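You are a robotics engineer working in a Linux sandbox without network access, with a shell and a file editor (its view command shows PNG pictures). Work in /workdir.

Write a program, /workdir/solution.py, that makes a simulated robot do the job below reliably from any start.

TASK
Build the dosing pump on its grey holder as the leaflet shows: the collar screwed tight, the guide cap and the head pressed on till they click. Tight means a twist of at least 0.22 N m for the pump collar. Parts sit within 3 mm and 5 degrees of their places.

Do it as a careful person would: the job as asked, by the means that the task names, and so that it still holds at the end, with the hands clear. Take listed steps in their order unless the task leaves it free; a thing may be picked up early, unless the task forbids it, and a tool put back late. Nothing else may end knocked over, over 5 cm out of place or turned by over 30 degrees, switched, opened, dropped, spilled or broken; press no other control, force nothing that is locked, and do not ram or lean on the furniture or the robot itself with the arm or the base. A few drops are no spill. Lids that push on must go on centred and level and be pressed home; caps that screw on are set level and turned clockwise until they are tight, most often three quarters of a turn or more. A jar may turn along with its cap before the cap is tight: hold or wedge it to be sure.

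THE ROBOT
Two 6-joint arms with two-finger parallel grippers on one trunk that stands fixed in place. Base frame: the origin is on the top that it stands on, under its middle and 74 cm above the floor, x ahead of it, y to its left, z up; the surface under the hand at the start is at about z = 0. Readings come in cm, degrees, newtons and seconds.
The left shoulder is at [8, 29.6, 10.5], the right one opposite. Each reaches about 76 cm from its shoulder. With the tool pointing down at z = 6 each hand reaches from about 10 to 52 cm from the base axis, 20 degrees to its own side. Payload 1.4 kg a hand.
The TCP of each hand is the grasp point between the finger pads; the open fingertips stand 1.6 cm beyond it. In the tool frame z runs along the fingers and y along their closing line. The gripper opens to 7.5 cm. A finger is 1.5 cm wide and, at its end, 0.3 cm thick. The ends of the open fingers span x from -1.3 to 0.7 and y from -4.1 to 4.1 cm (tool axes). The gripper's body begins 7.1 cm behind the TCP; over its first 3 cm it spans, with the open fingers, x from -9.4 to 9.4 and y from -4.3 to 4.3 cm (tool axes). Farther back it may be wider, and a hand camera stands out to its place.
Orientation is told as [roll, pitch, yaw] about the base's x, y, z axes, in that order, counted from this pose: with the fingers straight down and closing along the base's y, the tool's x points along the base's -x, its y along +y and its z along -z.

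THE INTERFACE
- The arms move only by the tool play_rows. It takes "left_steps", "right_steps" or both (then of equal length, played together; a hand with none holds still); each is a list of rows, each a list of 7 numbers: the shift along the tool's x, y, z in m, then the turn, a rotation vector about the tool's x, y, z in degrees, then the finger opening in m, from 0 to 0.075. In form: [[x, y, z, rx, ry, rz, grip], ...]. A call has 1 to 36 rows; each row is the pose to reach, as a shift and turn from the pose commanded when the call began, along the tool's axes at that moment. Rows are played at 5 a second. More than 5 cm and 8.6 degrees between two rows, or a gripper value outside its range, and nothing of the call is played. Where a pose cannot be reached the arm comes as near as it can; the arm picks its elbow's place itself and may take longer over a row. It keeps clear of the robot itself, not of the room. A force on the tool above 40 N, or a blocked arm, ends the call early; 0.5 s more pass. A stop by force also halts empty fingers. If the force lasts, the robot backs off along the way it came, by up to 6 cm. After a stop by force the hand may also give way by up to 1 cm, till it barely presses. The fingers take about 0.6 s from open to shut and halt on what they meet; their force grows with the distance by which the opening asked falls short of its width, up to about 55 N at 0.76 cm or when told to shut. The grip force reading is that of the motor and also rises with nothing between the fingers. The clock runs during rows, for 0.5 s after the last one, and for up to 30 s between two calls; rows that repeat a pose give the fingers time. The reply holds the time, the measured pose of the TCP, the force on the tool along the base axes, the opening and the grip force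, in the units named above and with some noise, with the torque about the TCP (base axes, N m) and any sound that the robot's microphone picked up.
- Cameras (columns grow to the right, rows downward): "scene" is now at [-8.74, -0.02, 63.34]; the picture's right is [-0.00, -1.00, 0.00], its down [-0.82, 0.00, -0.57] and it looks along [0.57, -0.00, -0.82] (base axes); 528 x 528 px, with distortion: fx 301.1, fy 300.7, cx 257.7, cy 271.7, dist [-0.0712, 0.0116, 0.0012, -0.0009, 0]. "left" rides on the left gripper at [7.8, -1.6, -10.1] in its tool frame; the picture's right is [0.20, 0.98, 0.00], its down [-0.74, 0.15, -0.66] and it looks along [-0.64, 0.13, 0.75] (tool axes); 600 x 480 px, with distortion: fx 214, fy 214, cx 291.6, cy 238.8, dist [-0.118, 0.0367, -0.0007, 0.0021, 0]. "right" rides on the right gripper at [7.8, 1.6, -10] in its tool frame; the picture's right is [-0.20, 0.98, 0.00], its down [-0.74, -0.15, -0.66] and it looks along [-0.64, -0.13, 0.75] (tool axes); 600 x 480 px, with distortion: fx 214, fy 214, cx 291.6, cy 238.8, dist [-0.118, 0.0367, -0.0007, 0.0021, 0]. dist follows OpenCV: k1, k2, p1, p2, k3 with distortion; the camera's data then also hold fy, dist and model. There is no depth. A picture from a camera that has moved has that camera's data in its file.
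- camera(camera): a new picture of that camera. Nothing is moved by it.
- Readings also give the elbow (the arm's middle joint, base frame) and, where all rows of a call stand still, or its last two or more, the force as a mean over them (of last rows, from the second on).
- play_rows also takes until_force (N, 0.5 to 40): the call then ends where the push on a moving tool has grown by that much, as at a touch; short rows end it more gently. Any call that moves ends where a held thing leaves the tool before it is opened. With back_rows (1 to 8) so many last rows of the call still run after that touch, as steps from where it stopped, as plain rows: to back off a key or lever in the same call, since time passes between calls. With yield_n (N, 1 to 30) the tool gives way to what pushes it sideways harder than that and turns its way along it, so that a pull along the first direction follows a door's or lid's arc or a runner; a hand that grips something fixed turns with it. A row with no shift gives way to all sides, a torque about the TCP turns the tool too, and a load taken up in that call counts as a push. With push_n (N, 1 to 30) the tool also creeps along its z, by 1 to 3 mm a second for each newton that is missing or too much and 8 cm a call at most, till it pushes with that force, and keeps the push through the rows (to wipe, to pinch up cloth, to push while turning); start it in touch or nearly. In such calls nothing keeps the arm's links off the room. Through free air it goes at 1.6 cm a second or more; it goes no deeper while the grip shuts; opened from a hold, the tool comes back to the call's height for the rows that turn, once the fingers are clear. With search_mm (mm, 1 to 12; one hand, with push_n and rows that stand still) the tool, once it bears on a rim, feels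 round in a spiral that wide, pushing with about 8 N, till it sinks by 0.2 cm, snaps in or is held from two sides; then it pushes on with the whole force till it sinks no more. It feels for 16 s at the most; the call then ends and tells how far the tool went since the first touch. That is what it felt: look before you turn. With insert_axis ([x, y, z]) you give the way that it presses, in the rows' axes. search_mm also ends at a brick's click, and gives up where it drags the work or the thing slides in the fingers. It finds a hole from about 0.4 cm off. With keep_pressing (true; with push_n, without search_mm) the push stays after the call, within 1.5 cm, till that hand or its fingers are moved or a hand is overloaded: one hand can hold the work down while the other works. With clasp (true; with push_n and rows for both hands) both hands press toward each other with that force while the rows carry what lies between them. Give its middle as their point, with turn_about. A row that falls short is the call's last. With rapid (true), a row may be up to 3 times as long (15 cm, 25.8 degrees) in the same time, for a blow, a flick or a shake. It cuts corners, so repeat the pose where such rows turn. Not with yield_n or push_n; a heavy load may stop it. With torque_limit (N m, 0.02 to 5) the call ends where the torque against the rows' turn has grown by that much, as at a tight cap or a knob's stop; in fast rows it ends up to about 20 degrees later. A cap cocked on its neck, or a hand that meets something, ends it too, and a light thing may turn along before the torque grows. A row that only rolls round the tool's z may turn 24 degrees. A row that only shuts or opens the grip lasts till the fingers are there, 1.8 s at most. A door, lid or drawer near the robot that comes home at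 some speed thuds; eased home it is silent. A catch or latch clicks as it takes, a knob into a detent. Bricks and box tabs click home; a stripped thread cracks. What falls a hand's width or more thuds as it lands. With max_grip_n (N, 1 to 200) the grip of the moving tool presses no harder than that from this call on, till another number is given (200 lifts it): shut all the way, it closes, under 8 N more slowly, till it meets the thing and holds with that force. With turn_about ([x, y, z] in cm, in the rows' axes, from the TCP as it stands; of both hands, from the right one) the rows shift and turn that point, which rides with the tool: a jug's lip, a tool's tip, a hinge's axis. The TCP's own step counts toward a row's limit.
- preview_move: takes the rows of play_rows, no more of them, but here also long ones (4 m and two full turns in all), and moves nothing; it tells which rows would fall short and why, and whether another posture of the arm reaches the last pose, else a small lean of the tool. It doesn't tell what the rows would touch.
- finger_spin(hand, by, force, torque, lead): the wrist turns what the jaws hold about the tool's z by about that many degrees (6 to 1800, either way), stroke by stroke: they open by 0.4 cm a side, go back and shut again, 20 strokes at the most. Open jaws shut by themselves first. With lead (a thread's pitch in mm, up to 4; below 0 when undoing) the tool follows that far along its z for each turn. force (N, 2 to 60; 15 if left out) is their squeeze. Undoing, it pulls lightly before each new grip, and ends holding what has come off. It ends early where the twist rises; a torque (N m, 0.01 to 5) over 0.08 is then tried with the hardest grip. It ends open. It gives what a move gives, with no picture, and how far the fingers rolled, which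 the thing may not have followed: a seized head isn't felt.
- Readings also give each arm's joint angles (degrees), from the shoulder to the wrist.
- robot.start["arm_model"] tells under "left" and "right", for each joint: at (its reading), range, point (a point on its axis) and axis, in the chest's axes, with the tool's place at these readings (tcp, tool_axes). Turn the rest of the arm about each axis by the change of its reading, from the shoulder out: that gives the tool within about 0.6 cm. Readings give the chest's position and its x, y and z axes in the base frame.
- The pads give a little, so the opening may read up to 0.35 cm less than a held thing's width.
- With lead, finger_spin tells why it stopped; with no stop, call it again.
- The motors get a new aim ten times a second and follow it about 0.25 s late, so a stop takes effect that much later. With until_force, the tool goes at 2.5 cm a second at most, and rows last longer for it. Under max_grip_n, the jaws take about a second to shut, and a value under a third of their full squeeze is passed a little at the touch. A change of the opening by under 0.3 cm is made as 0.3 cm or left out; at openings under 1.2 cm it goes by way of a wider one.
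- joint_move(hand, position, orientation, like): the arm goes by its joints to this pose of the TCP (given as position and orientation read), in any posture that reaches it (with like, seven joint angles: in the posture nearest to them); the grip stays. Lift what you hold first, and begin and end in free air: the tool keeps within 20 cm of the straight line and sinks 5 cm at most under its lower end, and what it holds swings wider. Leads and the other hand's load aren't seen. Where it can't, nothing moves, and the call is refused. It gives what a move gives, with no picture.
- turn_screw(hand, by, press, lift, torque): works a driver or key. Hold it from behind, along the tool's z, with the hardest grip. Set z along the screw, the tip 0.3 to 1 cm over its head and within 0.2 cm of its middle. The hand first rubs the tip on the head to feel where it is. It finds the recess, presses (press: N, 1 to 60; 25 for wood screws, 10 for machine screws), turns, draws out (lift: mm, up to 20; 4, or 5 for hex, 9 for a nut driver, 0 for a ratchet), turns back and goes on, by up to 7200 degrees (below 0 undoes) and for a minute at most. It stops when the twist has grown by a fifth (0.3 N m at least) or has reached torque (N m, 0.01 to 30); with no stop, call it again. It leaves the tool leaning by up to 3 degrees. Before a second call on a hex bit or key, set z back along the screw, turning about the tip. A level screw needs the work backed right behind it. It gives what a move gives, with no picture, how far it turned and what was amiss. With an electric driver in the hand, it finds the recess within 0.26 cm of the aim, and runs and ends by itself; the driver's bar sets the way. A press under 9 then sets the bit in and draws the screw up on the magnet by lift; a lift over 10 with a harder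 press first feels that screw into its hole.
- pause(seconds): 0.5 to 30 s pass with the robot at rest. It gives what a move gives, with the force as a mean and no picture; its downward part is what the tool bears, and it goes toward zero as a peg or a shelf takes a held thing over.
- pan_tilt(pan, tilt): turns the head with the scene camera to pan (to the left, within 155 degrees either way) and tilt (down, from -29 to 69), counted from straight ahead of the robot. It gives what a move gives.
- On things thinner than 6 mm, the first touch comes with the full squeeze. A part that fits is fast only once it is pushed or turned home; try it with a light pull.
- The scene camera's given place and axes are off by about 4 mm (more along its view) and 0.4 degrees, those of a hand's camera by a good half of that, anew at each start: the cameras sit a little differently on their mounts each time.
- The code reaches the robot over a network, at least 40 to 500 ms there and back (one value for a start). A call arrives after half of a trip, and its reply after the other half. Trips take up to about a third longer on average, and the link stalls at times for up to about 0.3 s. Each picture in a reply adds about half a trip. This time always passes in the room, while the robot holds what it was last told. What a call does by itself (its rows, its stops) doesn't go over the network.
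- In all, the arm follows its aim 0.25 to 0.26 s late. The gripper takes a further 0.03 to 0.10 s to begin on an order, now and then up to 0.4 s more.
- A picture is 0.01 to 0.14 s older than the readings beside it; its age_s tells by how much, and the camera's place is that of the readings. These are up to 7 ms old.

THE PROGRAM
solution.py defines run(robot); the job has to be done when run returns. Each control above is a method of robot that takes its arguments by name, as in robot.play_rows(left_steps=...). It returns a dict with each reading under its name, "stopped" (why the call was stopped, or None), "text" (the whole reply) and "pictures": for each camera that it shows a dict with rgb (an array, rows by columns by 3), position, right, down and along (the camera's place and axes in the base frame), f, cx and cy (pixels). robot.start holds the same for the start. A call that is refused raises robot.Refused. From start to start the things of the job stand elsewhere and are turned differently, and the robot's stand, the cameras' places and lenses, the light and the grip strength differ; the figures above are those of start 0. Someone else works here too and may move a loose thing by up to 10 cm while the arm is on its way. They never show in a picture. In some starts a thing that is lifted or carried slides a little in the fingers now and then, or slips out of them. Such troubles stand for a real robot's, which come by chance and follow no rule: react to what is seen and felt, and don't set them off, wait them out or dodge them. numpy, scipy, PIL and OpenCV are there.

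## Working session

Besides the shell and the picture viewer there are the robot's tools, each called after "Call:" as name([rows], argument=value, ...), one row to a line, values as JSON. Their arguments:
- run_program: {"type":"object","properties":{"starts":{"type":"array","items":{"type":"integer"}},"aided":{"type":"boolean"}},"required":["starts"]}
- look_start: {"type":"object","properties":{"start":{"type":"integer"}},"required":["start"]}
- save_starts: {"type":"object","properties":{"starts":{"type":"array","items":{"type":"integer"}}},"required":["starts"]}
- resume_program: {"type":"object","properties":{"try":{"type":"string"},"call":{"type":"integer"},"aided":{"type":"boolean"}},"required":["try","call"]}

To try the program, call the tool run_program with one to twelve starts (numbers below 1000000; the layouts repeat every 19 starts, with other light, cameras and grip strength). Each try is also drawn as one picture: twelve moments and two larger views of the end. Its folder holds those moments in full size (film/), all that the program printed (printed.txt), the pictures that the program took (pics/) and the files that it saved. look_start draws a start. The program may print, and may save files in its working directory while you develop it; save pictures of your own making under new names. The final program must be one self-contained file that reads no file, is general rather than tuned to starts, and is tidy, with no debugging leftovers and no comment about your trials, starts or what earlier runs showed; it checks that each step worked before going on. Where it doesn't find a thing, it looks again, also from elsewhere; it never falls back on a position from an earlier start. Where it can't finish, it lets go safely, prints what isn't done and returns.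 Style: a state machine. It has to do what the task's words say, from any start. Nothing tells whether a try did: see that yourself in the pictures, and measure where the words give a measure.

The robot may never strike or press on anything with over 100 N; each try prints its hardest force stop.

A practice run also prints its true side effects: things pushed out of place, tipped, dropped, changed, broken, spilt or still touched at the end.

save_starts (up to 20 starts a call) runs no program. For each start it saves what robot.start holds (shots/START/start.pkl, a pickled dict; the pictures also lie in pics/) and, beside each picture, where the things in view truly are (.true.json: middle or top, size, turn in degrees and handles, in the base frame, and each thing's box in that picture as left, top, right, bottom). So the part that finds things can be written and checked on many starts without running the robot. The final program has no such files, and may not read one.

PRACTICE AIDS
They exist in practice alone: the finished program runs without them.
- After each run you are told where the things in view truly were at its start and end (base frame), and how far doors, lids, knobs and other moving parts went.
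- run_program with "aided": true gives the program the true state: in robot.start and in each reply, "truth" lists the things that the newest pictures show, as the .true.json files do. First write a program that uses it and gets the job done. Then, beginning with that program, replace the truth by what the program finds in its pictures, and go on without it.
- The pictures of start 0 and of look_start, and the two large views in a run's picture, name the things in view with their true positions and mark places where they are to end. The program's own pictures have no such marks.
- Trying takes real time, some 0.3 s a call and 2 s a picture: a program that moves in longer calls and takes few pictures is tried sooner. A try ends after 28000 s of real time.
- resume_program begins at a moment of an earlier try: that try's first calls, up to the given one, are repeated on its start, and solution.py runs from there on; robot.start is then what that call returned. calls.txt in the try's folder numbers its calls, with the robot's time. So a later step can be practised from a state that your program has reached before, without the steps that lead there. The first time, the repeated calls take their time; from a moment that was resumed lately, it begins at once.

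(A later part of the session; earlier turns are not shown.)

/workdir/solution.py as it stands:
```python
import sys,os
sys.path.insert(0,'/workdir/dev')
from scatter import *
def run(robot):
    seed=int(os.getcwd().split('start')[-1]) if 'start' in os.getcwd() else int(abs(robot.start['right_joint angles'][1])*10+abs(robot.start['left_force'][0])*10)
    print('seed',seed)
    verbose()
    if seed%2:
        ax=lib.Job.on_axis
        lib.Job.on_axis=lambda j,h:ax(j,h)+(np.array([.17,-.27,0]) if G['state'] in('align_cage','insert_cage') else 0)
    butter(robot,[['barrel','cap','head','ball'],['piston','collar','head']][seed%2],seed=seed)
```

Call:
run_program(starts=[94,95,96,97,99,119], aided=true)

```text
start 94: the program ran to its end; ended at 1158 s after 660 calls; force stops 0; side effects: none; picture: runs/042_start94/film.png
truly, at the start (base frame, cm): gasket middle [37.7, 12.2, 1.9], turned -91.0 degrees; pump barrel middle [29.9, 24.6, 4.2], turned 83.0 degrees; valve ball middle [48.6, 21.1, 0.8], turned -112.0 degrees; ball cage middle [14.0, 12.2, 0.9], turned 89.0 degrees; pump spring middle [28.2, -9.0, 1.5], turned 139.0 degrees; piston middle [42.0, -9.1, 3.8], turned 33.0 degrees; pump collar middle [27.7, -17.5, 1.1], turned 104.0 degrees; guide cap middle [42.9, -1.8, 1.0], turned 118.0 degrees; pump head middle [42.2, -20.6, 1.5], turned 126.0 degrees; blue dish soap bottle middle [41.0, 35.0, 6.9], turned -83.0 degrees; green screw cap middle [30.5, 36.0, 1.8], turned -90.0 degrees; blue nozzle middle [27.5, 42.0, 0.9], turned -90.0 degrees; yellow nozzle middle [28.5, 48.0, 0.9], turned -90.0 degrees; leaflet middle [62.1, -7.6, 13.3], turned -90.0 degrees; green dust cover middle [27.5, 55.0, 1.3], turned -90.0 degrees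; leaflet middle [61.9, 59.0, 13.3], turned -90.0 degrees
truly, at the end (base frame, cm): pump barrel middle [33.0, 0.0, 6.0], turned 59.0 degrees; piston middle [33.0, -0.1, 11.6], turned 51.0 degrees; pump collar middle [33.0, 0.0, 7.9], turned 117.0 degrees; guide cap middle [33.0, 0.0, 10.3], turned 98.0 degrees; pump head middle [33.0, -2.5, 15.4], turned -89.0 degrees; green screw cap middle [30.5, 36.0, 1.8], turned -90.0 degrees; blue nozzle middle [27.5, 42.0, 0.9], turned -90.0 degrees; blue dish soap bottle middle [41.0, 35.0, 6.9], turned -83.0 degrees; yellow nozzle middle [28.5, 48.0, 0.9], turned -90.0 degrees
seed 94
barrel: LET FALL true [38.1, 21.3, 2.2] tilt 84 z [-1.2, 5.6]
barrel: it is not on the pump
ball: LET FALL true [49.4, 20.9, 0.8] tilt 2 z [0.0, 1.6]
ball: it is not in the barrel
cage: it is not where it was seen
cap: LET FALL true [42.4, -1.8, 1.0] tilt 0 z [0.0, 2.0]
cap: it is not on the pump
head: LET FALL true [30.7, -13.7, 1.5] tilt 0 z [0.0, 2.9] yaw -114.0
head: it is not on the pump
END
finish_

start 95: the program ran to its end; ended at 1253 s after 717 calls; force stops 0; side effects: none; picture: runs/042_start95/film.png
truly, at the start (base frame, cm): gasket middle [38.6, 12.5, 1.9], turned -97.0 degrees; pump barrel middle [32.3, 24.0, 4.2], turned 87.0 degrees; valve ball middle [33.7, 7.1, 0.8], turned 131.0 degrees; ball cage middle [40.0, 6.3, 0.9], turned 180.0 degrees; pump spring middle [46.0, 2.5, 1.5], turned 0.0 degrees; piston middle [38.9, -17.6, 3.8], turned -49.0 degrees; pump collar middle [31.6, -24.0, 1.1], turned 85.0 degrees; guide cap middle [23.2, -10.1, 1.0], turned -100.0 degrees; pump head middle [46.2, -11.6, 1.5], turned 69.0 degrees; blue dish soap bottle middle [41.0, 35.0, 6.9],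 turned -83.0 degrees; green screw cap middle [30.5, 36.0, 1.8], turned -90.0 degrees; blue nozzle middle [27.5, 42.0, 0.9], turned -90.0 degrees; yellow nozzle middle [28.5, 48.0, 0.9], turned -90.0 degrees; leaflet middle [62.8, 1.1, 13.3], turned -91.0 degrees; green dust cover middle [27.5, 55.0, 1.3], turned -90.0 degrees; leaflet middle [61.9, 59.0, 13.3], turned -90.0 degrees
truly, at the end (base frame, cm): piston middle [33.0, -0.1, 11.6], turned 139.0 degrees; pump collar middle [33.0, 0.0, 7.9], turned 83.0 degrees; guide cap middle [33.0, -0.1, 10.3], turned -100.0 degrees; pump head middle [33.1, -2.6, 15.4], turned -89.0 degrees; green screw cap middle [30.5, 36.0, 1.8], turned -90.0 degrees; blue nozzle middle [27.5, 42.0, 0.9], turned -90.0 degrees; blue dish soap bottle middle [41.0, 35.0, 6.9], turned -83.0 degrees; yellow nozzle middle [28.5, 48.0, 0.9], turned -90.0 degrees
seed 95
cage: it does not go down
cage: it does not go down
cage: it does not go down
piston: LET FALL true [51.8, -22.6, 1.2] tilt 97 z [-0.9, 3.2]
piston: it is not on the pump
collar: LET FALL true [33.3, -21.1, 1.1] tilt 0 z [0.0, 2.1]
collar: it is not on the pump
head: LET FALL true [31.3, -15.9, 1.5] tilt 0 z [0.0, 2.9] yaw 126.0
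head: it is not on the pump
END
finish_

start 96: the program ran to its end; ended at 1767 s after 861 calls; force stops 0; side effects: none; picture: runs/042_start96/film.png
truly, at the start (base frame, cm): gasket middle [39.6, 12.5, 1.9], turned -92.0 degrees; pump barrel middle [18.1, 0.9, 4.2], turned -112.0 degrees; valve ball middle [41.6, 0.0, 0.8], turned 138.0 degrees; ball cage middle [27.9, 19.2, 0.9], turned -38.0 degrees; pump spring middle [39.7, -27.2, 1.5], turned -90.0 degrees; piston middle [35.3, 21.1, 3.8], turned 69.0 degrees; pump collar middle [18.4, -7.7, 1.1], turned -86.0 degrees; guide cap middle [17.3, -16.0, 1.0], turned 149.0 degrees; pump head middle [35.4, -14.2, 1.5], turned 70.0 degrees; blue dish soap bottle middle [41.0, 35.0, 6.9], turned -83.0 degrees; green screw cap middle [30.5, 36.0, 1.8], turned -90.0 degrees; blue nozzle middle [27.5, 42.0, 0.9], turned -90.0 degrees; leaflet middle [61.2, -12.0, 13.3], turned -91.0 degrees; yellow nozzle middle [28.5, 48.0, 0.9], turned -90.0 degrees; green dust cover middle [27.5, 55.0, 1.3], turned -90.0 degrees; leaflet middle [61.9, 59.0, 13.3], turned -90.0 degrees
truly, at the end (base frame, cm): pump barrel middle [33.0, -0.1, 6.0], turned -54.0 degrees; piston middle [33.0, -0.1, 11.6], turned 37.0 degrees; pump collar middle [33.0, 0.0, 7.9], turned -106.0 degrees; guide cap middle [33.0, -0.1, 10.3], turned -112.0 degrees; pump head middle [20.9, -26.9, 1.3], turned -145.0 degrees; green screw cap middle [30.5, 36.0, 1.8], turned -90.0 degrees; blue nozzle middle [27.5, 42.0, 0.9], turned -90.0 degrees; blue dish soap bottle middle [41.0, 35.0, 6.9], turned -83.0 degrees; yellow nozzle middle [28.5, 48.0, 0.9], turned -90.0 degrees; green dust cover middle [27.5, 55.0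, 1.3], turned -90.0 degrees
seed 96
barrel: LET FALL true [13.5, 7.8, 2.2] tilt 84 z [-1.5, 5.9]
barrel: it is not on the pump
barrel: it is not where it was seen
barrel: it is not on the pump
barrel: the other hand does not find it
barrel: the other hand does not find it
ball: LET FALL true [41.1, -0.2, 0.8] tilt 1 z [0.0, 1.6]
ball: it is not in the barrel
cap: LET FALL true [11.9, -9.4, 1.0] tilt 180 z [0.0, 2.0]
cap: it is not on the pump
head: LET FALL true [20.9, -26.9, 1.3] tilt 72 z [-1.9, 4.5] yaw -145.0
head: it is not on the pump
head: it is not quite where it was seen
head: the fingers have not got it
END
recover_head

start 97: the program ran to its end; ended at 1356 s after 701 calls; force stops 0; side effects: none; picture: runs/042_start97/film.png
truly, at the start (base frame, cm): gasket middle [39.5, 12.7, 1.9], turned -94.0 degrees; pump barrel middle [44.3, 5.3, 4.2], turned 69.0 degrees; valve ball middle [24.1, 23.1, 0.8], turned 61.0 degrees; ball cage middle [31.7, -9.5, 0.9], turned 1.0 degrees; pump spring middle [38.6, 21.4, 1.5], turned -97.0 degrees; piston middle [31.9, -26.8, 3.8], turned -95.0 degrees; pump collar middle [40.5, -11.4, 1.1], turned -77.0 degrees; guide cap middle [40.9, -29.6, 1.0], turned 165.0 degrees; pump head middle [24.5, -19.0, 1.5], turned 135.0 degrees; green screw cap middle [30.5, 36.0, 1.8], turned -90.0 degrees; blue dish soap bottle middle [41.0, 35.0, 6.9], turned -83.0 degrees; blue nozzle middle [27.5, 42.0, 0.9], turned -90.0 degrees; yellow nozzle middle [28.5, 48.0, 0.9], turned -90.0 degrees; green dust cover middle [27.5, 55.0, 1.3], turned -90.0 degrees; leaflet middle [61.2, -2.4, 13.3], turned -96.0 degrees; leaflet middle [61.9, 59.0, 13.3], turned -90.0 degrees
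truly, at the end (base frame, cm): piston middle [33.1, 0.0, 11.6], turned 8.0 degrees; pump collar middle [33.0, 0.0, 7.9], turned -36.0 degrees; guide cap middle [33.0, 0.0, 10.3], turned -147.0 degrees; pump head middle [33.1, -2.6, 15.4], turned -90.0 degrees; green screw cap middle [30.5, 36.0, 1.8], turned -90.0 degrees; blue nozzle middle [27.5, 42.0, 0.9], turned -90.0 degrees; blue dish soap bottle middle [41.0, 35.0, 6.9], turned -83.0 degrees; yellow nozzle middle [28.5, 48.0, 0.9], turned -90.0 degrees; green dust cover middle [27.5, 55.0, 1.3], turned -90.0 degrees
seed 97
cage: it does not go down
cage: it does not go down
cage: it does not go down
piston: LET FALL true [39.5, -23.7, 1.2] tilt 97 z [-1.3, 3.7]
piston: it is not on the pump
collar: LET FALL true [40.4, -11.7, 1.1] tilt 0 z [0.0, 2.1]
collar: it is not on the pump
head: LET FALL true [20.4, -17.0, 1.5] tilt 0 z [0.0, 2.9] yaw 153.0
head: it is not on the pump
END
finish_

start 99: the program ran to its end; ended at 1021 s after 570 calls; force stops 0; side effects: none; picture: runs/042_start99/film.png
truly, at the start (base frame, cm): gasket middle [38.7, 12.5, 1.9], turned -90.0 degrees; pump barrel middle [21.9, 5.8, 4.2], turned -36.0 degrees; valve ball middle [42.7, 17.9, 0.8], turned 176.0 degrees; ball cage middle [49.9, 21.1, 0.9], turned 158.0 degrees; pump spring middle [23.1, -0.9, 1.5], turned 117.0 degrees; piston middle [47.1, 3.7, 3.8], turned 70.0 degrees; pump collar middle [36.8, -25.5, 1.1], turned 90.0 degrees; guide cap middle [47.3, -26.0, 1.0], turned 104.0 degrees; pump head middle [37.9, -13.9, 1.5], turned 24.0 degrees; blue dish soap bottle middle [41.0, 35.0, 6.9], turned -83.0 degrees; green screw cap middle [30.5, 36.0, 1.8], turned -90.0 degrees; blue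 nozzle middle [27.5, 42.0, 0.9], turned -90.0 degrees; yellow nozzle middle [28.5, 48.0, 0.9], turned -90.0 degrees; leaflet middle [62.0, -5.0, 13.3], turned -91.0 degrees; green dust cover middle [27.5, 55.0, 1.3], turned -90.0 degrees; leaflet middle [61.9, 59.0, 13.3], turned -90.0 degrees
truly, at the end (base frame, cm): gasket middle [33.0, 0.0, 8.2], turned -36.0 degrees; pump barrel middle [33.0, -0.1, 6.0], turned -26.0 degrees; pump spring middle [33.1, 0.1, 6.3], turned 103.0 degrees; piston middle [37.2, 0.2, 5.0], turned 59.0 degrees; pump collar middle [36.8, -25.5, 1.1], turned 90.0 degrees; guide cap middle [47.3, -26.0, 1.0], turned 104.0 degrees; pump head middle [37.9, -13.9, 1.5], turned 24.0 degrees; green screw cap middle [30.5, 36.0, 1.8], turned -90.0 degrees; blue nozzle middle [27.5, 42.0, 0.9], turned -90.0 degrees; blue dish soap bottle middle [41.0, 35.0, 6.9], turned -83.0 degrees; yellow nozzle middle [28.5, 48.0, 0.9], turned -90.0 degrees
seed 99
cage: it does not go down
cage: it does not go down
cage: it does not go down
cage: it does not go down
cage: it does not go down
cage: it does not go down
cage: it does not go down
cage: it does not go down
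piston: LET FALL true [37.2, 0.2, 5.0] tilt 0 z [1.2, 8.8]
piston: it is not on the pump
piston: it is not where it was seen
piston: it is not on the pump
piston: it is not where it was seen
piston: it is not on the pump
END
find_piston

start 119: the program ran to its end; ended at 730 s after 435 calls; force stops 0; side effects: none; picture: runs/042_start119/film.png
truly, at the start (base frame, cm): gasket middle [38.7, 12.5, 1.9], turned -90.0 degrees; pump barrel middle [26.8, 21.7, 4.2], turned -51.0 degrees; valve ball middle [45.0, 1.1, 0.8], turned 69.0 degrees; ball cage middle [19.0, 10.2, 0.9], turned -63.0 degrees; pump spring middle [32.0, -11.8, 1.5], turned 49.0 degrees; piston middle [23.4, -26.9, 3.8], turned -7.0 degrees; pump collar middle [21.7, -9.5, 1.1], turned 117.0 degrees; guide cap middle [42.0, -10.7, 1.0], turned 45.0 degrees; pump head middle [44.1, -29.7, 1.5], turned 120.0 degrees; blue dish soap bottle middle [41.0, 35.0, 6.9], turned -83.0 degrees; green screw cap middle [30.5, 36.0, 1.8], turned -90.0 degrees; blue nozzle middle [27.5, 42.0, 0.9], turned -90.0 degrees; yellow nozzle middle [28.5, 48.0, 0.9], turned -90.0 degrees; leaflet middle [60.7, -0.7, 13.3], turned -92.0 degrees; green dust cover middle [27.5, 55.0, 1.3], turned -90.0 degrees; leaflet middle [61.9, 59.0, 13.3], turned -90.0 degrees
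truly, at the end (base frame, cm): gasket middle [33.0, 0.0, 8.2], turned -58.0 degrees; pump barrel middle [33.0, -0.1, 6.0], turned -30.0 degrees; ball cage middle [27.5, 23.9, 0.9], turned -26.0 degrees; pump spring middle [32.0, -11.8, 1.5], turned 49.0 degrees; piston middle [23.4, -26.9, 3.8], turned -7.0 degrees; pump collar middle [21.7, -9.5, 1.1], turned 117.0 degrees; guide cap middle [42.0, -10.7, 1.0], turned 45.0 degrees; pump head middle [44.1, -29.7, 1.5], turned 120.0 degrees; green screw cap middle [30.5, 36.0, 1.8], turned -90.0 degrees; blue nozzle middle [27.5, 42.0, 0.9], turned -90.0 degrees; blue dish soap bottle middle [41.0, 35.0, 6.9], turned -83.0 degrees; yellow nozzle middle [28.5, 48.0, 0.9], turned -90.0 degrees
seed 119
barrel: it is not where it was seen
cage: it does not go down
cage: it does not go down
cage: it does not go down
cage: it does not go down
cage: it does not go down
cage: it does not go down
cage: it does not go down
cage: it does not go down
cage: it does not go down
cage: it does not go down
Not done: cage, spring, piston, collar, cap, head
END
recover_cage
```

```bash
cd /workdir && cat dev/build.py && python dev/build.py && wc solution.py && python dev/unused.py; awk 'length>120' solution.py | head; python -m py_compile solution.py && echo ok; ls; ls tries 2>/dev/null | tail -20
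```

```text
import glob
open('/workdir/solution.py','w').write(''.join(open(f).read() for f in sorted(glob.glob('/workdir/src/*.py'))))
  2335  12893 111927 solution.py
unused ['_']
undefined []
edges {'spacing'}
ok
__pycache__
dev
pics
runs
shots
solution.py
src
start0
view
```

Call:
run_program(starts=[200,201,202,203,204,205,206,207], aided=false)

```text
start 200: the program ran to its end; ended at 835 s after 459 calls; force stops 0; side effects: none; picture: runs/043_start200/film.png
truly, at the start (base frame, cm): gasket middle [38.0, 13.2, 1.9], turned -85.0 degrees; pump barrel middle [47.0, 7.6, 4.2], turned 153.0 degrees; valve ball middle [47.0, 27.9, 0.8], turned -73.0 degrees; ball cage middle [35.2, 24.2, 0.9], turned 60.0 degrees; pump spring middle [17.6, -19.2, 1.5], turned 71.0 degrees; piston middle [43.8, -4.1, 3.8], turned 133.0 degrees; pump collar middle [32.7, -13.4, 1.1], turned -142.0 degrees; guide cap middle [23.6, 5.1, 1.0], turned 174.0 degrees; pump head middle [43.7, -22.2, 1.5], turned 162.0 degrees; blue dish soap bottle middle [41.0, 35.0, 6.9], turned -83.0 degrees; green screw cap middle [30.5, 36.0, 1.8], turned -90.0 degrees; blue nozzle middle [27.5, 42.0, 0.9], turned -90.0 degrees; yellow nozzle middle [28.5, 48.0, 0.9], turned -90.0 degrees; leaflet middle [62.1, -5.6, 13.3], turned -89.0 degrees; green dust cover middle [27.5, 55.0, 1.3], turned -90.0 degrees; leaflet middle [61.9, 59.0, 13.3], turned -90.0 degrees
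truly, at the end (base frame, cm): piston middle [33.1, -0.1, 11.6], turned 146.0 degrees; pump collar middle [33.0, 0.0, 7.9], turned -131.0 degrees; guide cap middle [33.0, 0.0, 10.3], turned -179.0 degrees; pump head middle [33.1, -2.6, 15.4], turned -90.0 degrees; green screw cap middle [30.5, 36.0, 1.8], turned -90.0 degrees; blue nozzle middle [27.5, 42.0, 0.9], turned -90.0 degrees; blue dish soap bottle middle [41.0, 35.0, 6.9], turned -83.0 degrees; yellow nozzle middle [28.5, 48.0, 0.9], turned -90.0 degrees; green dust cover middle [27.5, 55.0, 1.3], turned -90.0 degrees

start 201: the program ran to its end; ended at 804 s after 509 calls; force stops 0; side effects: none; picture: runs/043_start201/film.png
truly, at the start (base frame, cm): gasket middle [38.8, 7.5, 1.9], turned -94.0 degrees; pump barrel middle [23.5, 6.8, 4.2], turned -108.0 degrees; valve ball middle [45.1, -8.8, 0.8], turned 13.0 degrees; ball cage middle [33.6, 19.7, 0.9], turned -133.0 degrees; pump spring middle [47.7, 12.0, 1.5], turned -63.0 degrees; piston middle [27.3, 17.5, 3.8], turned 70.0 degrees; pump collar middle [31.2, -17.7, 1.1], turned -8.0 degrees; guide cap middle [22.5, -25.8, 1.0], turned -58.0 degrees; pump head middle [46.1, -26.1, 1.5], turned 82.0 degrees; blue dish soap bottle middle [40.9, 30.0, 6.9], turned -82.0 degrees; green screw cap middle [30.5, 31.0, 1.8], turned -90.0 degrees; blue nozzle middle [27.5, 37.0, 0.9], turned -90.0 degrees; yellow nozzle middle [28.5, 43.0, 0.9], turned -90.0 degrees; green dust cover middle [27.5, 50.0, 1.3], turned -90.0 degrees; leaflet middle [62.7, -10.1, 13.3], turned -90.0 degrees; leaflet middle [61.9, 54.0, 13.3], turned -90.0 degrees
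truly, at the end (base frame, cm): pump barrel middle [33.0, -5.1, 6.0], turned -108.0 degrees; piston middle [33.0, -5.0, 11.6], turned 50.0 degrees; pump collar middle [33.0, -5.0, 7.9], turned 1.0 degrees; guide cap middle [33.0, -5.1, 10.3], turned 16.0 degrees; pump head middle [33.0, -7.6, 15.4], turned -90.0 degrees; blue nozzle middle [27.5, 37.0, 0.9], turned -90.0 degrees; green screw cap middle [30.5, 31.0, 1.8], turned -90.0 degrees; yellow nozzle middle [28.5, 43.0, 0.9], turned -90.0 degrees; blue dish soap bottle middle [40.9, 30.0, 6.9], turned -82.0 degrees; green dust cover middle [27.5, 50.0, 1.3], turned -90.0 degrees

start 202: the program ran to its end; ended at 961 s after 497 calls; force stops 0; side effects: none; picture: runs/043_start202/film.png
truly, at the start (base frame, cm): gasket middle [39.2, 12.5, 1.9], turned -89.0 degrees; pump barrel middle [45.9, 5.1, 4.2], turned -89.0 degrees; valve ball middle [35.3, 18.7, 0.8], turned 119.0 degrees; ball cage middle [23.8, 16.8, 0.9], turned 52.0 degrees; pump spring middle [38.5, -27.8, 1.5], turned -11.0 degrees; piston middle [43.5, -0.9, 3.8], turned 108.0 degrees; pump collar middle [20.9, 1.7, 1.1], turned 108.0 degrees; guide cap middle [43.2, -9.2, 1.0], turned -148.0 degrees; pump head middle [31.3, -19.1, 1.5], turned -90.0 degrees; blue dish soap bottle middle [41.0, 35.0, 6.9], turned -83.0 degrees; green screw cap middle [30.5, 36.0, 1.8], turned -90.0 degrees; blue nozzle middle [27.5, 42.0, 0.9], turned -90.0 degrees; yellow nozzle middle [28.5, 48.0, 0.9], turned -90.0 degrees; leaflet middle [61.6, -3.7, 13.3], turned -89.0 degrees; green dust cover middle [27.5, 55.0, 1.3], turned -90.0 degrees; leaflet middle [61.9, 59.0, 13.3], turned -90.0 degrees
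truly, at the end (base frame, cm): piston middle [33.0, 0.0, 11.6], turned 121.0 degrees; pump collar middle [33.0, 0.0, 7.9], turned 113.0 degrees; guide cap middle [33.0, 0.0, 10.3], turned -129.0 degrees; pump head middle [33.0, -2.6, 15.4], turned -89.0 degrees; green screw cap middle [30.5, 36.0, 1.8], turned -90.0 degrees; blue nozzle middle [27.5, 42.0, 0.9], turned -90.0 degrees; blue dish soap bottle middle [41.0, 35.0, 6.9], turned -83.0 degrees; yellow nozzle middle [28.5, 48.0, 0.9], turned -90.0 degrees

start 203: the program ran to its end; ended at 1244 s after 656 calls; force stops 0; side effects: none; picture: runs/043_start203/film.png
truly, at the start (base frame, cm): gasket middle [37.9, 12.2, 1.9], turned -93.0 degrees; pump barrel middle [46.2, 2.4, 4.2], turned 59.0 degrees; valve ball middle [32.2, 19.6, 0.8], turned 72.0 degrees; ball cage middle [32.0, 21.9, 0.9], turned -100.0 degrees; pump spring middle [23.0, -3.6, 1.5], turned 20.0 degrees; piston middle [39.6, -26.2, 3.8], turned -4.0 degrees; pump collar middle [43.6, -11.4, 1.1], turned 6.0 degrees; guide cap middle [32.1, -27.6, 1.0], turned 7.0 degrees; pump head middle [27.3, -17.3, 1.5], turned -35.0 degrees; blue dish soap bottle middle [41.0, 35.0, 6.9], turned -83.0 degrees; green screw cap middle [30.5, 36.0, 1.8], turned -90.0 degrees; blue nozzle middle [27.5, 42.0, 0.9], turned -90.0 degrees; yellow nozzle middle [28.5, 48.0, 0.9], turned -90.0 degrees; leaflet middle [61.9, -4.0, 13.3], turned -90.0 degrees; green dust cover middle [27.5, 55.0, 1.3], turned -90.0 degrees; leaflet middle [61.9, 59.0, 13.3], turned -90.0 degrees
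truly, at the end (base frame, cm): piston middle [33.0, 0.0, 11.6], turned 36.0 degrees; pump collar middle [33.0, 0.0, 7.9], turned 21.0 degrees; guide cap middle [33.0, 0.0, 10.3], turned 51.0 degrees; pump head middle [32.8, -15.7, 1.3], turned 0.0 degrees; green screw cap middle [30.5, 36.0, 1.8], turned -90.0 degrees; blue nozzle middle [27.5, 42.0, 0.9], turned -90.0 degrees; blue dish soap bottle middle [41.0, 35.0, 6.9], turned -83.0 degrees; yellow nozzle middle [28.5, 48.0, 0.9], turned -90.0 degrees; green dust cover middle [27.5, 55.0, 1.3], turned -90.0 degrees
barrel: it does not go down
ball: it is not quite where it was seen
ball: it is not where it was seen
cage: it is not where it was seen
head: the right arm was stopped: stopped in row 6 (right hand): the held thing left the tool; the commanded pose is now the measured one
head: it is not on the pump
head: it is not where it was seen
head: it is not on the pump
head: it is not where it was seen
head: it is not on the pump
head: it is not where it was seen
head: it is not on the pump
head: it is not where it was seen
head: it is not on the pump
head: it is not where it was seen
head: it is not on the pump
head: it is not where it was seen
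Not done: head

start 204: the program ran to its end; ended at 787 s after 448 calls; force stops 0; side effects: none; picture: runs/043_start204/film.png
truly, at the start (base frame, cm): gasket middle [38.5, 12.3, 1.9], turned -92.0 degrees; pump barrel middle [26.8, 5.5, 4.2], turned -115.0 degrees; valve ball middle [23.1, 17.5, 0.8], turned 39.0 degrees; ball cage middle [35.0, 29.9, 0.9], turned 49.0 degrees; pump spring middle [46.8, 3.8, 1.5], turned 10.0 degrees; piston middle [41.4, -12.2, 3.8], turned 167.0 degrees; pump collar middle [35.8, -20.6, 1.1], turned -178.0 degrees; guide cap middle [29.8, -28.5, 1.0], turned 85.0 degrees; pump head middle [18.7, 2.6, 1.5], turned 90.0 degrees; green screw cap middle [30.5, 36.0, 1.8], turned -90.0 degrees; blue dish soap bottle middle [41.0, 35.0, 6.9], turned -83.0 degrees; blue nozzle middle [27.5, 42.0, 0.9], turned -90.0 degrees; yellow nozzle middle [28.5, 48.0, 0.9], turned -90.0 degrees; green dust cover middle [27.5, 55.0, 1.3], turned -90.0 degrees; leaflet middle [61.7, -4.8, 13.3], turned -90.0 degrees; leaflet middle [61.9, 59.0, 13.3], turned -90.0 degrees
truly, at the end (base frame, cm): piston middle [33.1, -0.1, 11.6], turned -171.0 degrees; pump collar middle [33.0, 0.0, 7.9], turned -155.0 degrees; guide cap middle [33.1, -0.1, 10.3], turned 127.0 degrees; pump head middle [33.1, -2.6, 15.4], turned -90.0 degrees; green screw cap middle [30.5, 36.0, 1.8], turned -90.0 degrees; blue nozzle middle [27.5, 42.0, 0.9], turned -90.0 degrees; blue dish soap bottle middle [41.0, 35.0, 6.9], turned -83.0 degrees; yellow nozzle middle [28.5, 48.0, 0.9], turned -90.0 degrees; green dust cover middle [27.5, 55.0, 1.3], turned -90.0 degrees

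start 205: the program ran to its end; ended at 1130 s after 607 calls; force stops 0; side effects: none; picture: runs/043_start205/film.png
truly, at the start (base frame, cm): gasket middle [38.7, 12.5, 1.9], turned -90.0 degrees; pump barrel middle [53.0, 22.6, 4.2], turned 79.0 degrees; valve ball middle [43.9, 8.5, 0.8], turned 46.0 degrees; ball cage middle [48.2, 16.5, 0.9], turned 178.0 degrees; pump spring middle [43.0, -3.4, 1.5], turned 57.0 degrees; piston middle [40.3, -20.9, 3.8], turned 167.0 degrees; pump collar middle [22.1, 10.0, 1.1], turned 170.0 degrees; guide cap middle [17.4, -16.1, 1.0], turned -116.0 degrees; pump head middle [33.9, -9.8, 1.5], turned 82.0 degrees; blue dish soap bottle middle [41.0, 35.0, 6.9], turned -83.0 degrees; green screw cap middle [30.5, 36.0, 1.8], turned -90.0 degrees; blue nozzle middle [27.5, 42.0, 0.9], turned -90.0 degrees; leaflet middle [60.4, -8.4, 13.3], turned -92.0 degrees; yellow nozzle middle [28.5, 48.0, 0.9], turned -90.0 degrees; green dust cover middle [27.5, 55.0, 1.3], turned -90.0 degrees; leaflet middle [61.9, 59.0, 13.3], turned -90.0 degrees
truly, at the end (base frame, cm): piston middle [32.9, -0.1, 11.6], turned -162.0 degrees; pump collar middle [33.0, 0.0, 7.9], turned 166.0 degrees; guide cap middle [33.0, -0.1, 10.3], turned -74.0 degrees; pump head middle [32.9, -2.6, 15.4], turned -90.0 degrees; green screw cap middle [30.5, 36.0, 1.8], turned -90.0 degrees; blue nozzle middle [27.5, 42.0, 0.9], turned -90.0 degrees; blue dish soap bottle middle [41.0, 35.0, 6.9], turned -83.0 degrees; yellow nozzle middle [28.5, 48.0, 0.9], turned -90.0 degrees
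head: the right arm was stopped: stopped in row 4 (right hand): the held thing left the tool; the commanded pose is now the measured one
head: the hands cannot meet
head: the hands cannot meet
head: the hands cannot meet
head: the hands cannot meet
head: the hands cannot meet

start 206: the program ran to its end; ended at 813 s after 524 calls; force stops 0; side effects: none; picture: runs/043_start206/film.png
truly, at the start (base frame, cm): gasket middle [38.4, 7.7, 1.9], turned -99.0 degrees; pump barrel middle [36.4, 17.4, 4.2], turned 133.0 degrees; valve ball middle [48.0, 10.4, 0.8], turned -3.0 degrees; ball cage middle [46.8, 5.9, 0.9], turned 26.0 degrees; pump spring middle [42.6, -14.5, 1.5], turned -153.0 degrees; piston middle [24.3, -13.1, 3.8], turned -72.0 degrees; pump collar middle [27.5, -29.6, 1.1], turned 115.0 degrees; guide cap middle [17.7, -1.8, 1.0], turned -90.0 degrees; pump head middle [8.7, -8.7, 1.5], turned 148.0 degrees; blue dish soap bottle middle [41.0, 30.0, 6.9], turned -83.0 degrees; green screw cap middle [30.5, 31.0, 1.8], turned -90.0 degrees; blue nozzle middle [27.5, 37.0, 0.9], turned -90.0 degrees; yellow nozzle middle [28.5, 43.0, 0.9], turned -90.0 degrees; green dust cover middle [27.5, 50.0, 1.3], turned -90.0 degrees; leaflet middle [62.8, -9.2, 13.3], turned -91.0 degrees; leaflet middle [61.9, 54.0, 13.3], turned -90.0 degrees
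truly, at the end (base frame, cm): pump barrel middle [33.0, -5.1, 6.0], turned 103.0 degrees; piston middle [33.0, -5.0, 11.6], turned -71.0 degrees; pump collar middle [33.0, -5.0, 7.9], turned 150.0 degrees; guide cap middle [33.0, -5.1, 10.3], turned -114.0 degrees; pump head middle [33.0, -7.5, 15.4], turned -90.0 degrees; blue nozzle middle [27.5, 37.0, 0.9], turned -90.0 degrees; green screw cap middle [30.5, 31.0, 1.8], turned -90.0 degrees; yellow nozzle middle [28.5, 43.0, 0.9], turned -90.0 degrees; blue dish soap bottle middle [41.0, 30.0, 6.9], turned -83.0 degrees; green dust cover middle [27.5, 50.0, 1.3], turned -90.0 degrees; green dish soap bottle middle [42.0, 70.0, 6.9], turned -99.0 degrees

start 207: the program ran to its end; ended at 923 s after 487 calls; force stops 1, the hardest at 40 N; side effects: none; picture: runs/043_start207/film.png
truly, at the start (base frame, cm): gasket middle [39.0, 12.2, 1.9], turned -92.0 degrees; pump barrel middle [14.3, 3.1, 4.2], turned 169.0 degrees; valve ball middle [49.2, -15.0, 0.8], turned 17.0 degrees; ball cage middle [43.9, -8.0, 0.9], turned -88.0 degrees; pump spring middle [22.2, -1.3, 1.5], turned -27.0 degrees; piston middle [49.5, 8.3, 3.8], turned -174.0 degrees; pump collar middle [42.0, -16.4, 1.1], turned -35.0 degrees; guide cap middle [43.4, 3.2, 1.0], turned -155.0 degrees; pump head middle [27.4, -15.2, 1.5], turned 112.0 degrees; blue dish soap bottle middle [41.0, 35.0, 6.9], turned -83.0 degrees; green screw cap middle [30.5, 36.0, 1.8], turned -90.0 degrees; blue nozzle middle [27.5, 42.0, 0.9], turned -90.0 degrees; yellow nozzle middle [28.5, 48.0, 0.9], turned -90.0 degrees; leaflet middle [63.1, -5.6, 13.3], turned -90.0 degrees; green dust cover middle [27.5, 55.0, 1.3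], turned -90.0 degrees; leaflet middle [61.9, 59.0, 13.3], turned -90.0 degrees
truly, at the end (base frame, cm): piston middle [32.9, 0.0, 11.6], turned 165.0 degrees; pump collar middle [33.0, 0.0, 7.9], turned -15.0 degrees; guide cap middle [32.9, 0.0, 10.3], turned -168.0 degrees; pump head middle [32.9, -2.5, 15.4], turned -89.0 degrees; green screw cap middle [30.5, 36.0, 1.8], turned -90.0 degrees; blue nozzle middle [27.5, 42.0, 0.9], turned -90.0 degrees; blue dish soap bottle middle [41.0, 35.0, 6.9], turned -83.0 degrees; yellow nozzle middle [28.5, 48.0, 0.9], turned -90.0 degrees
```

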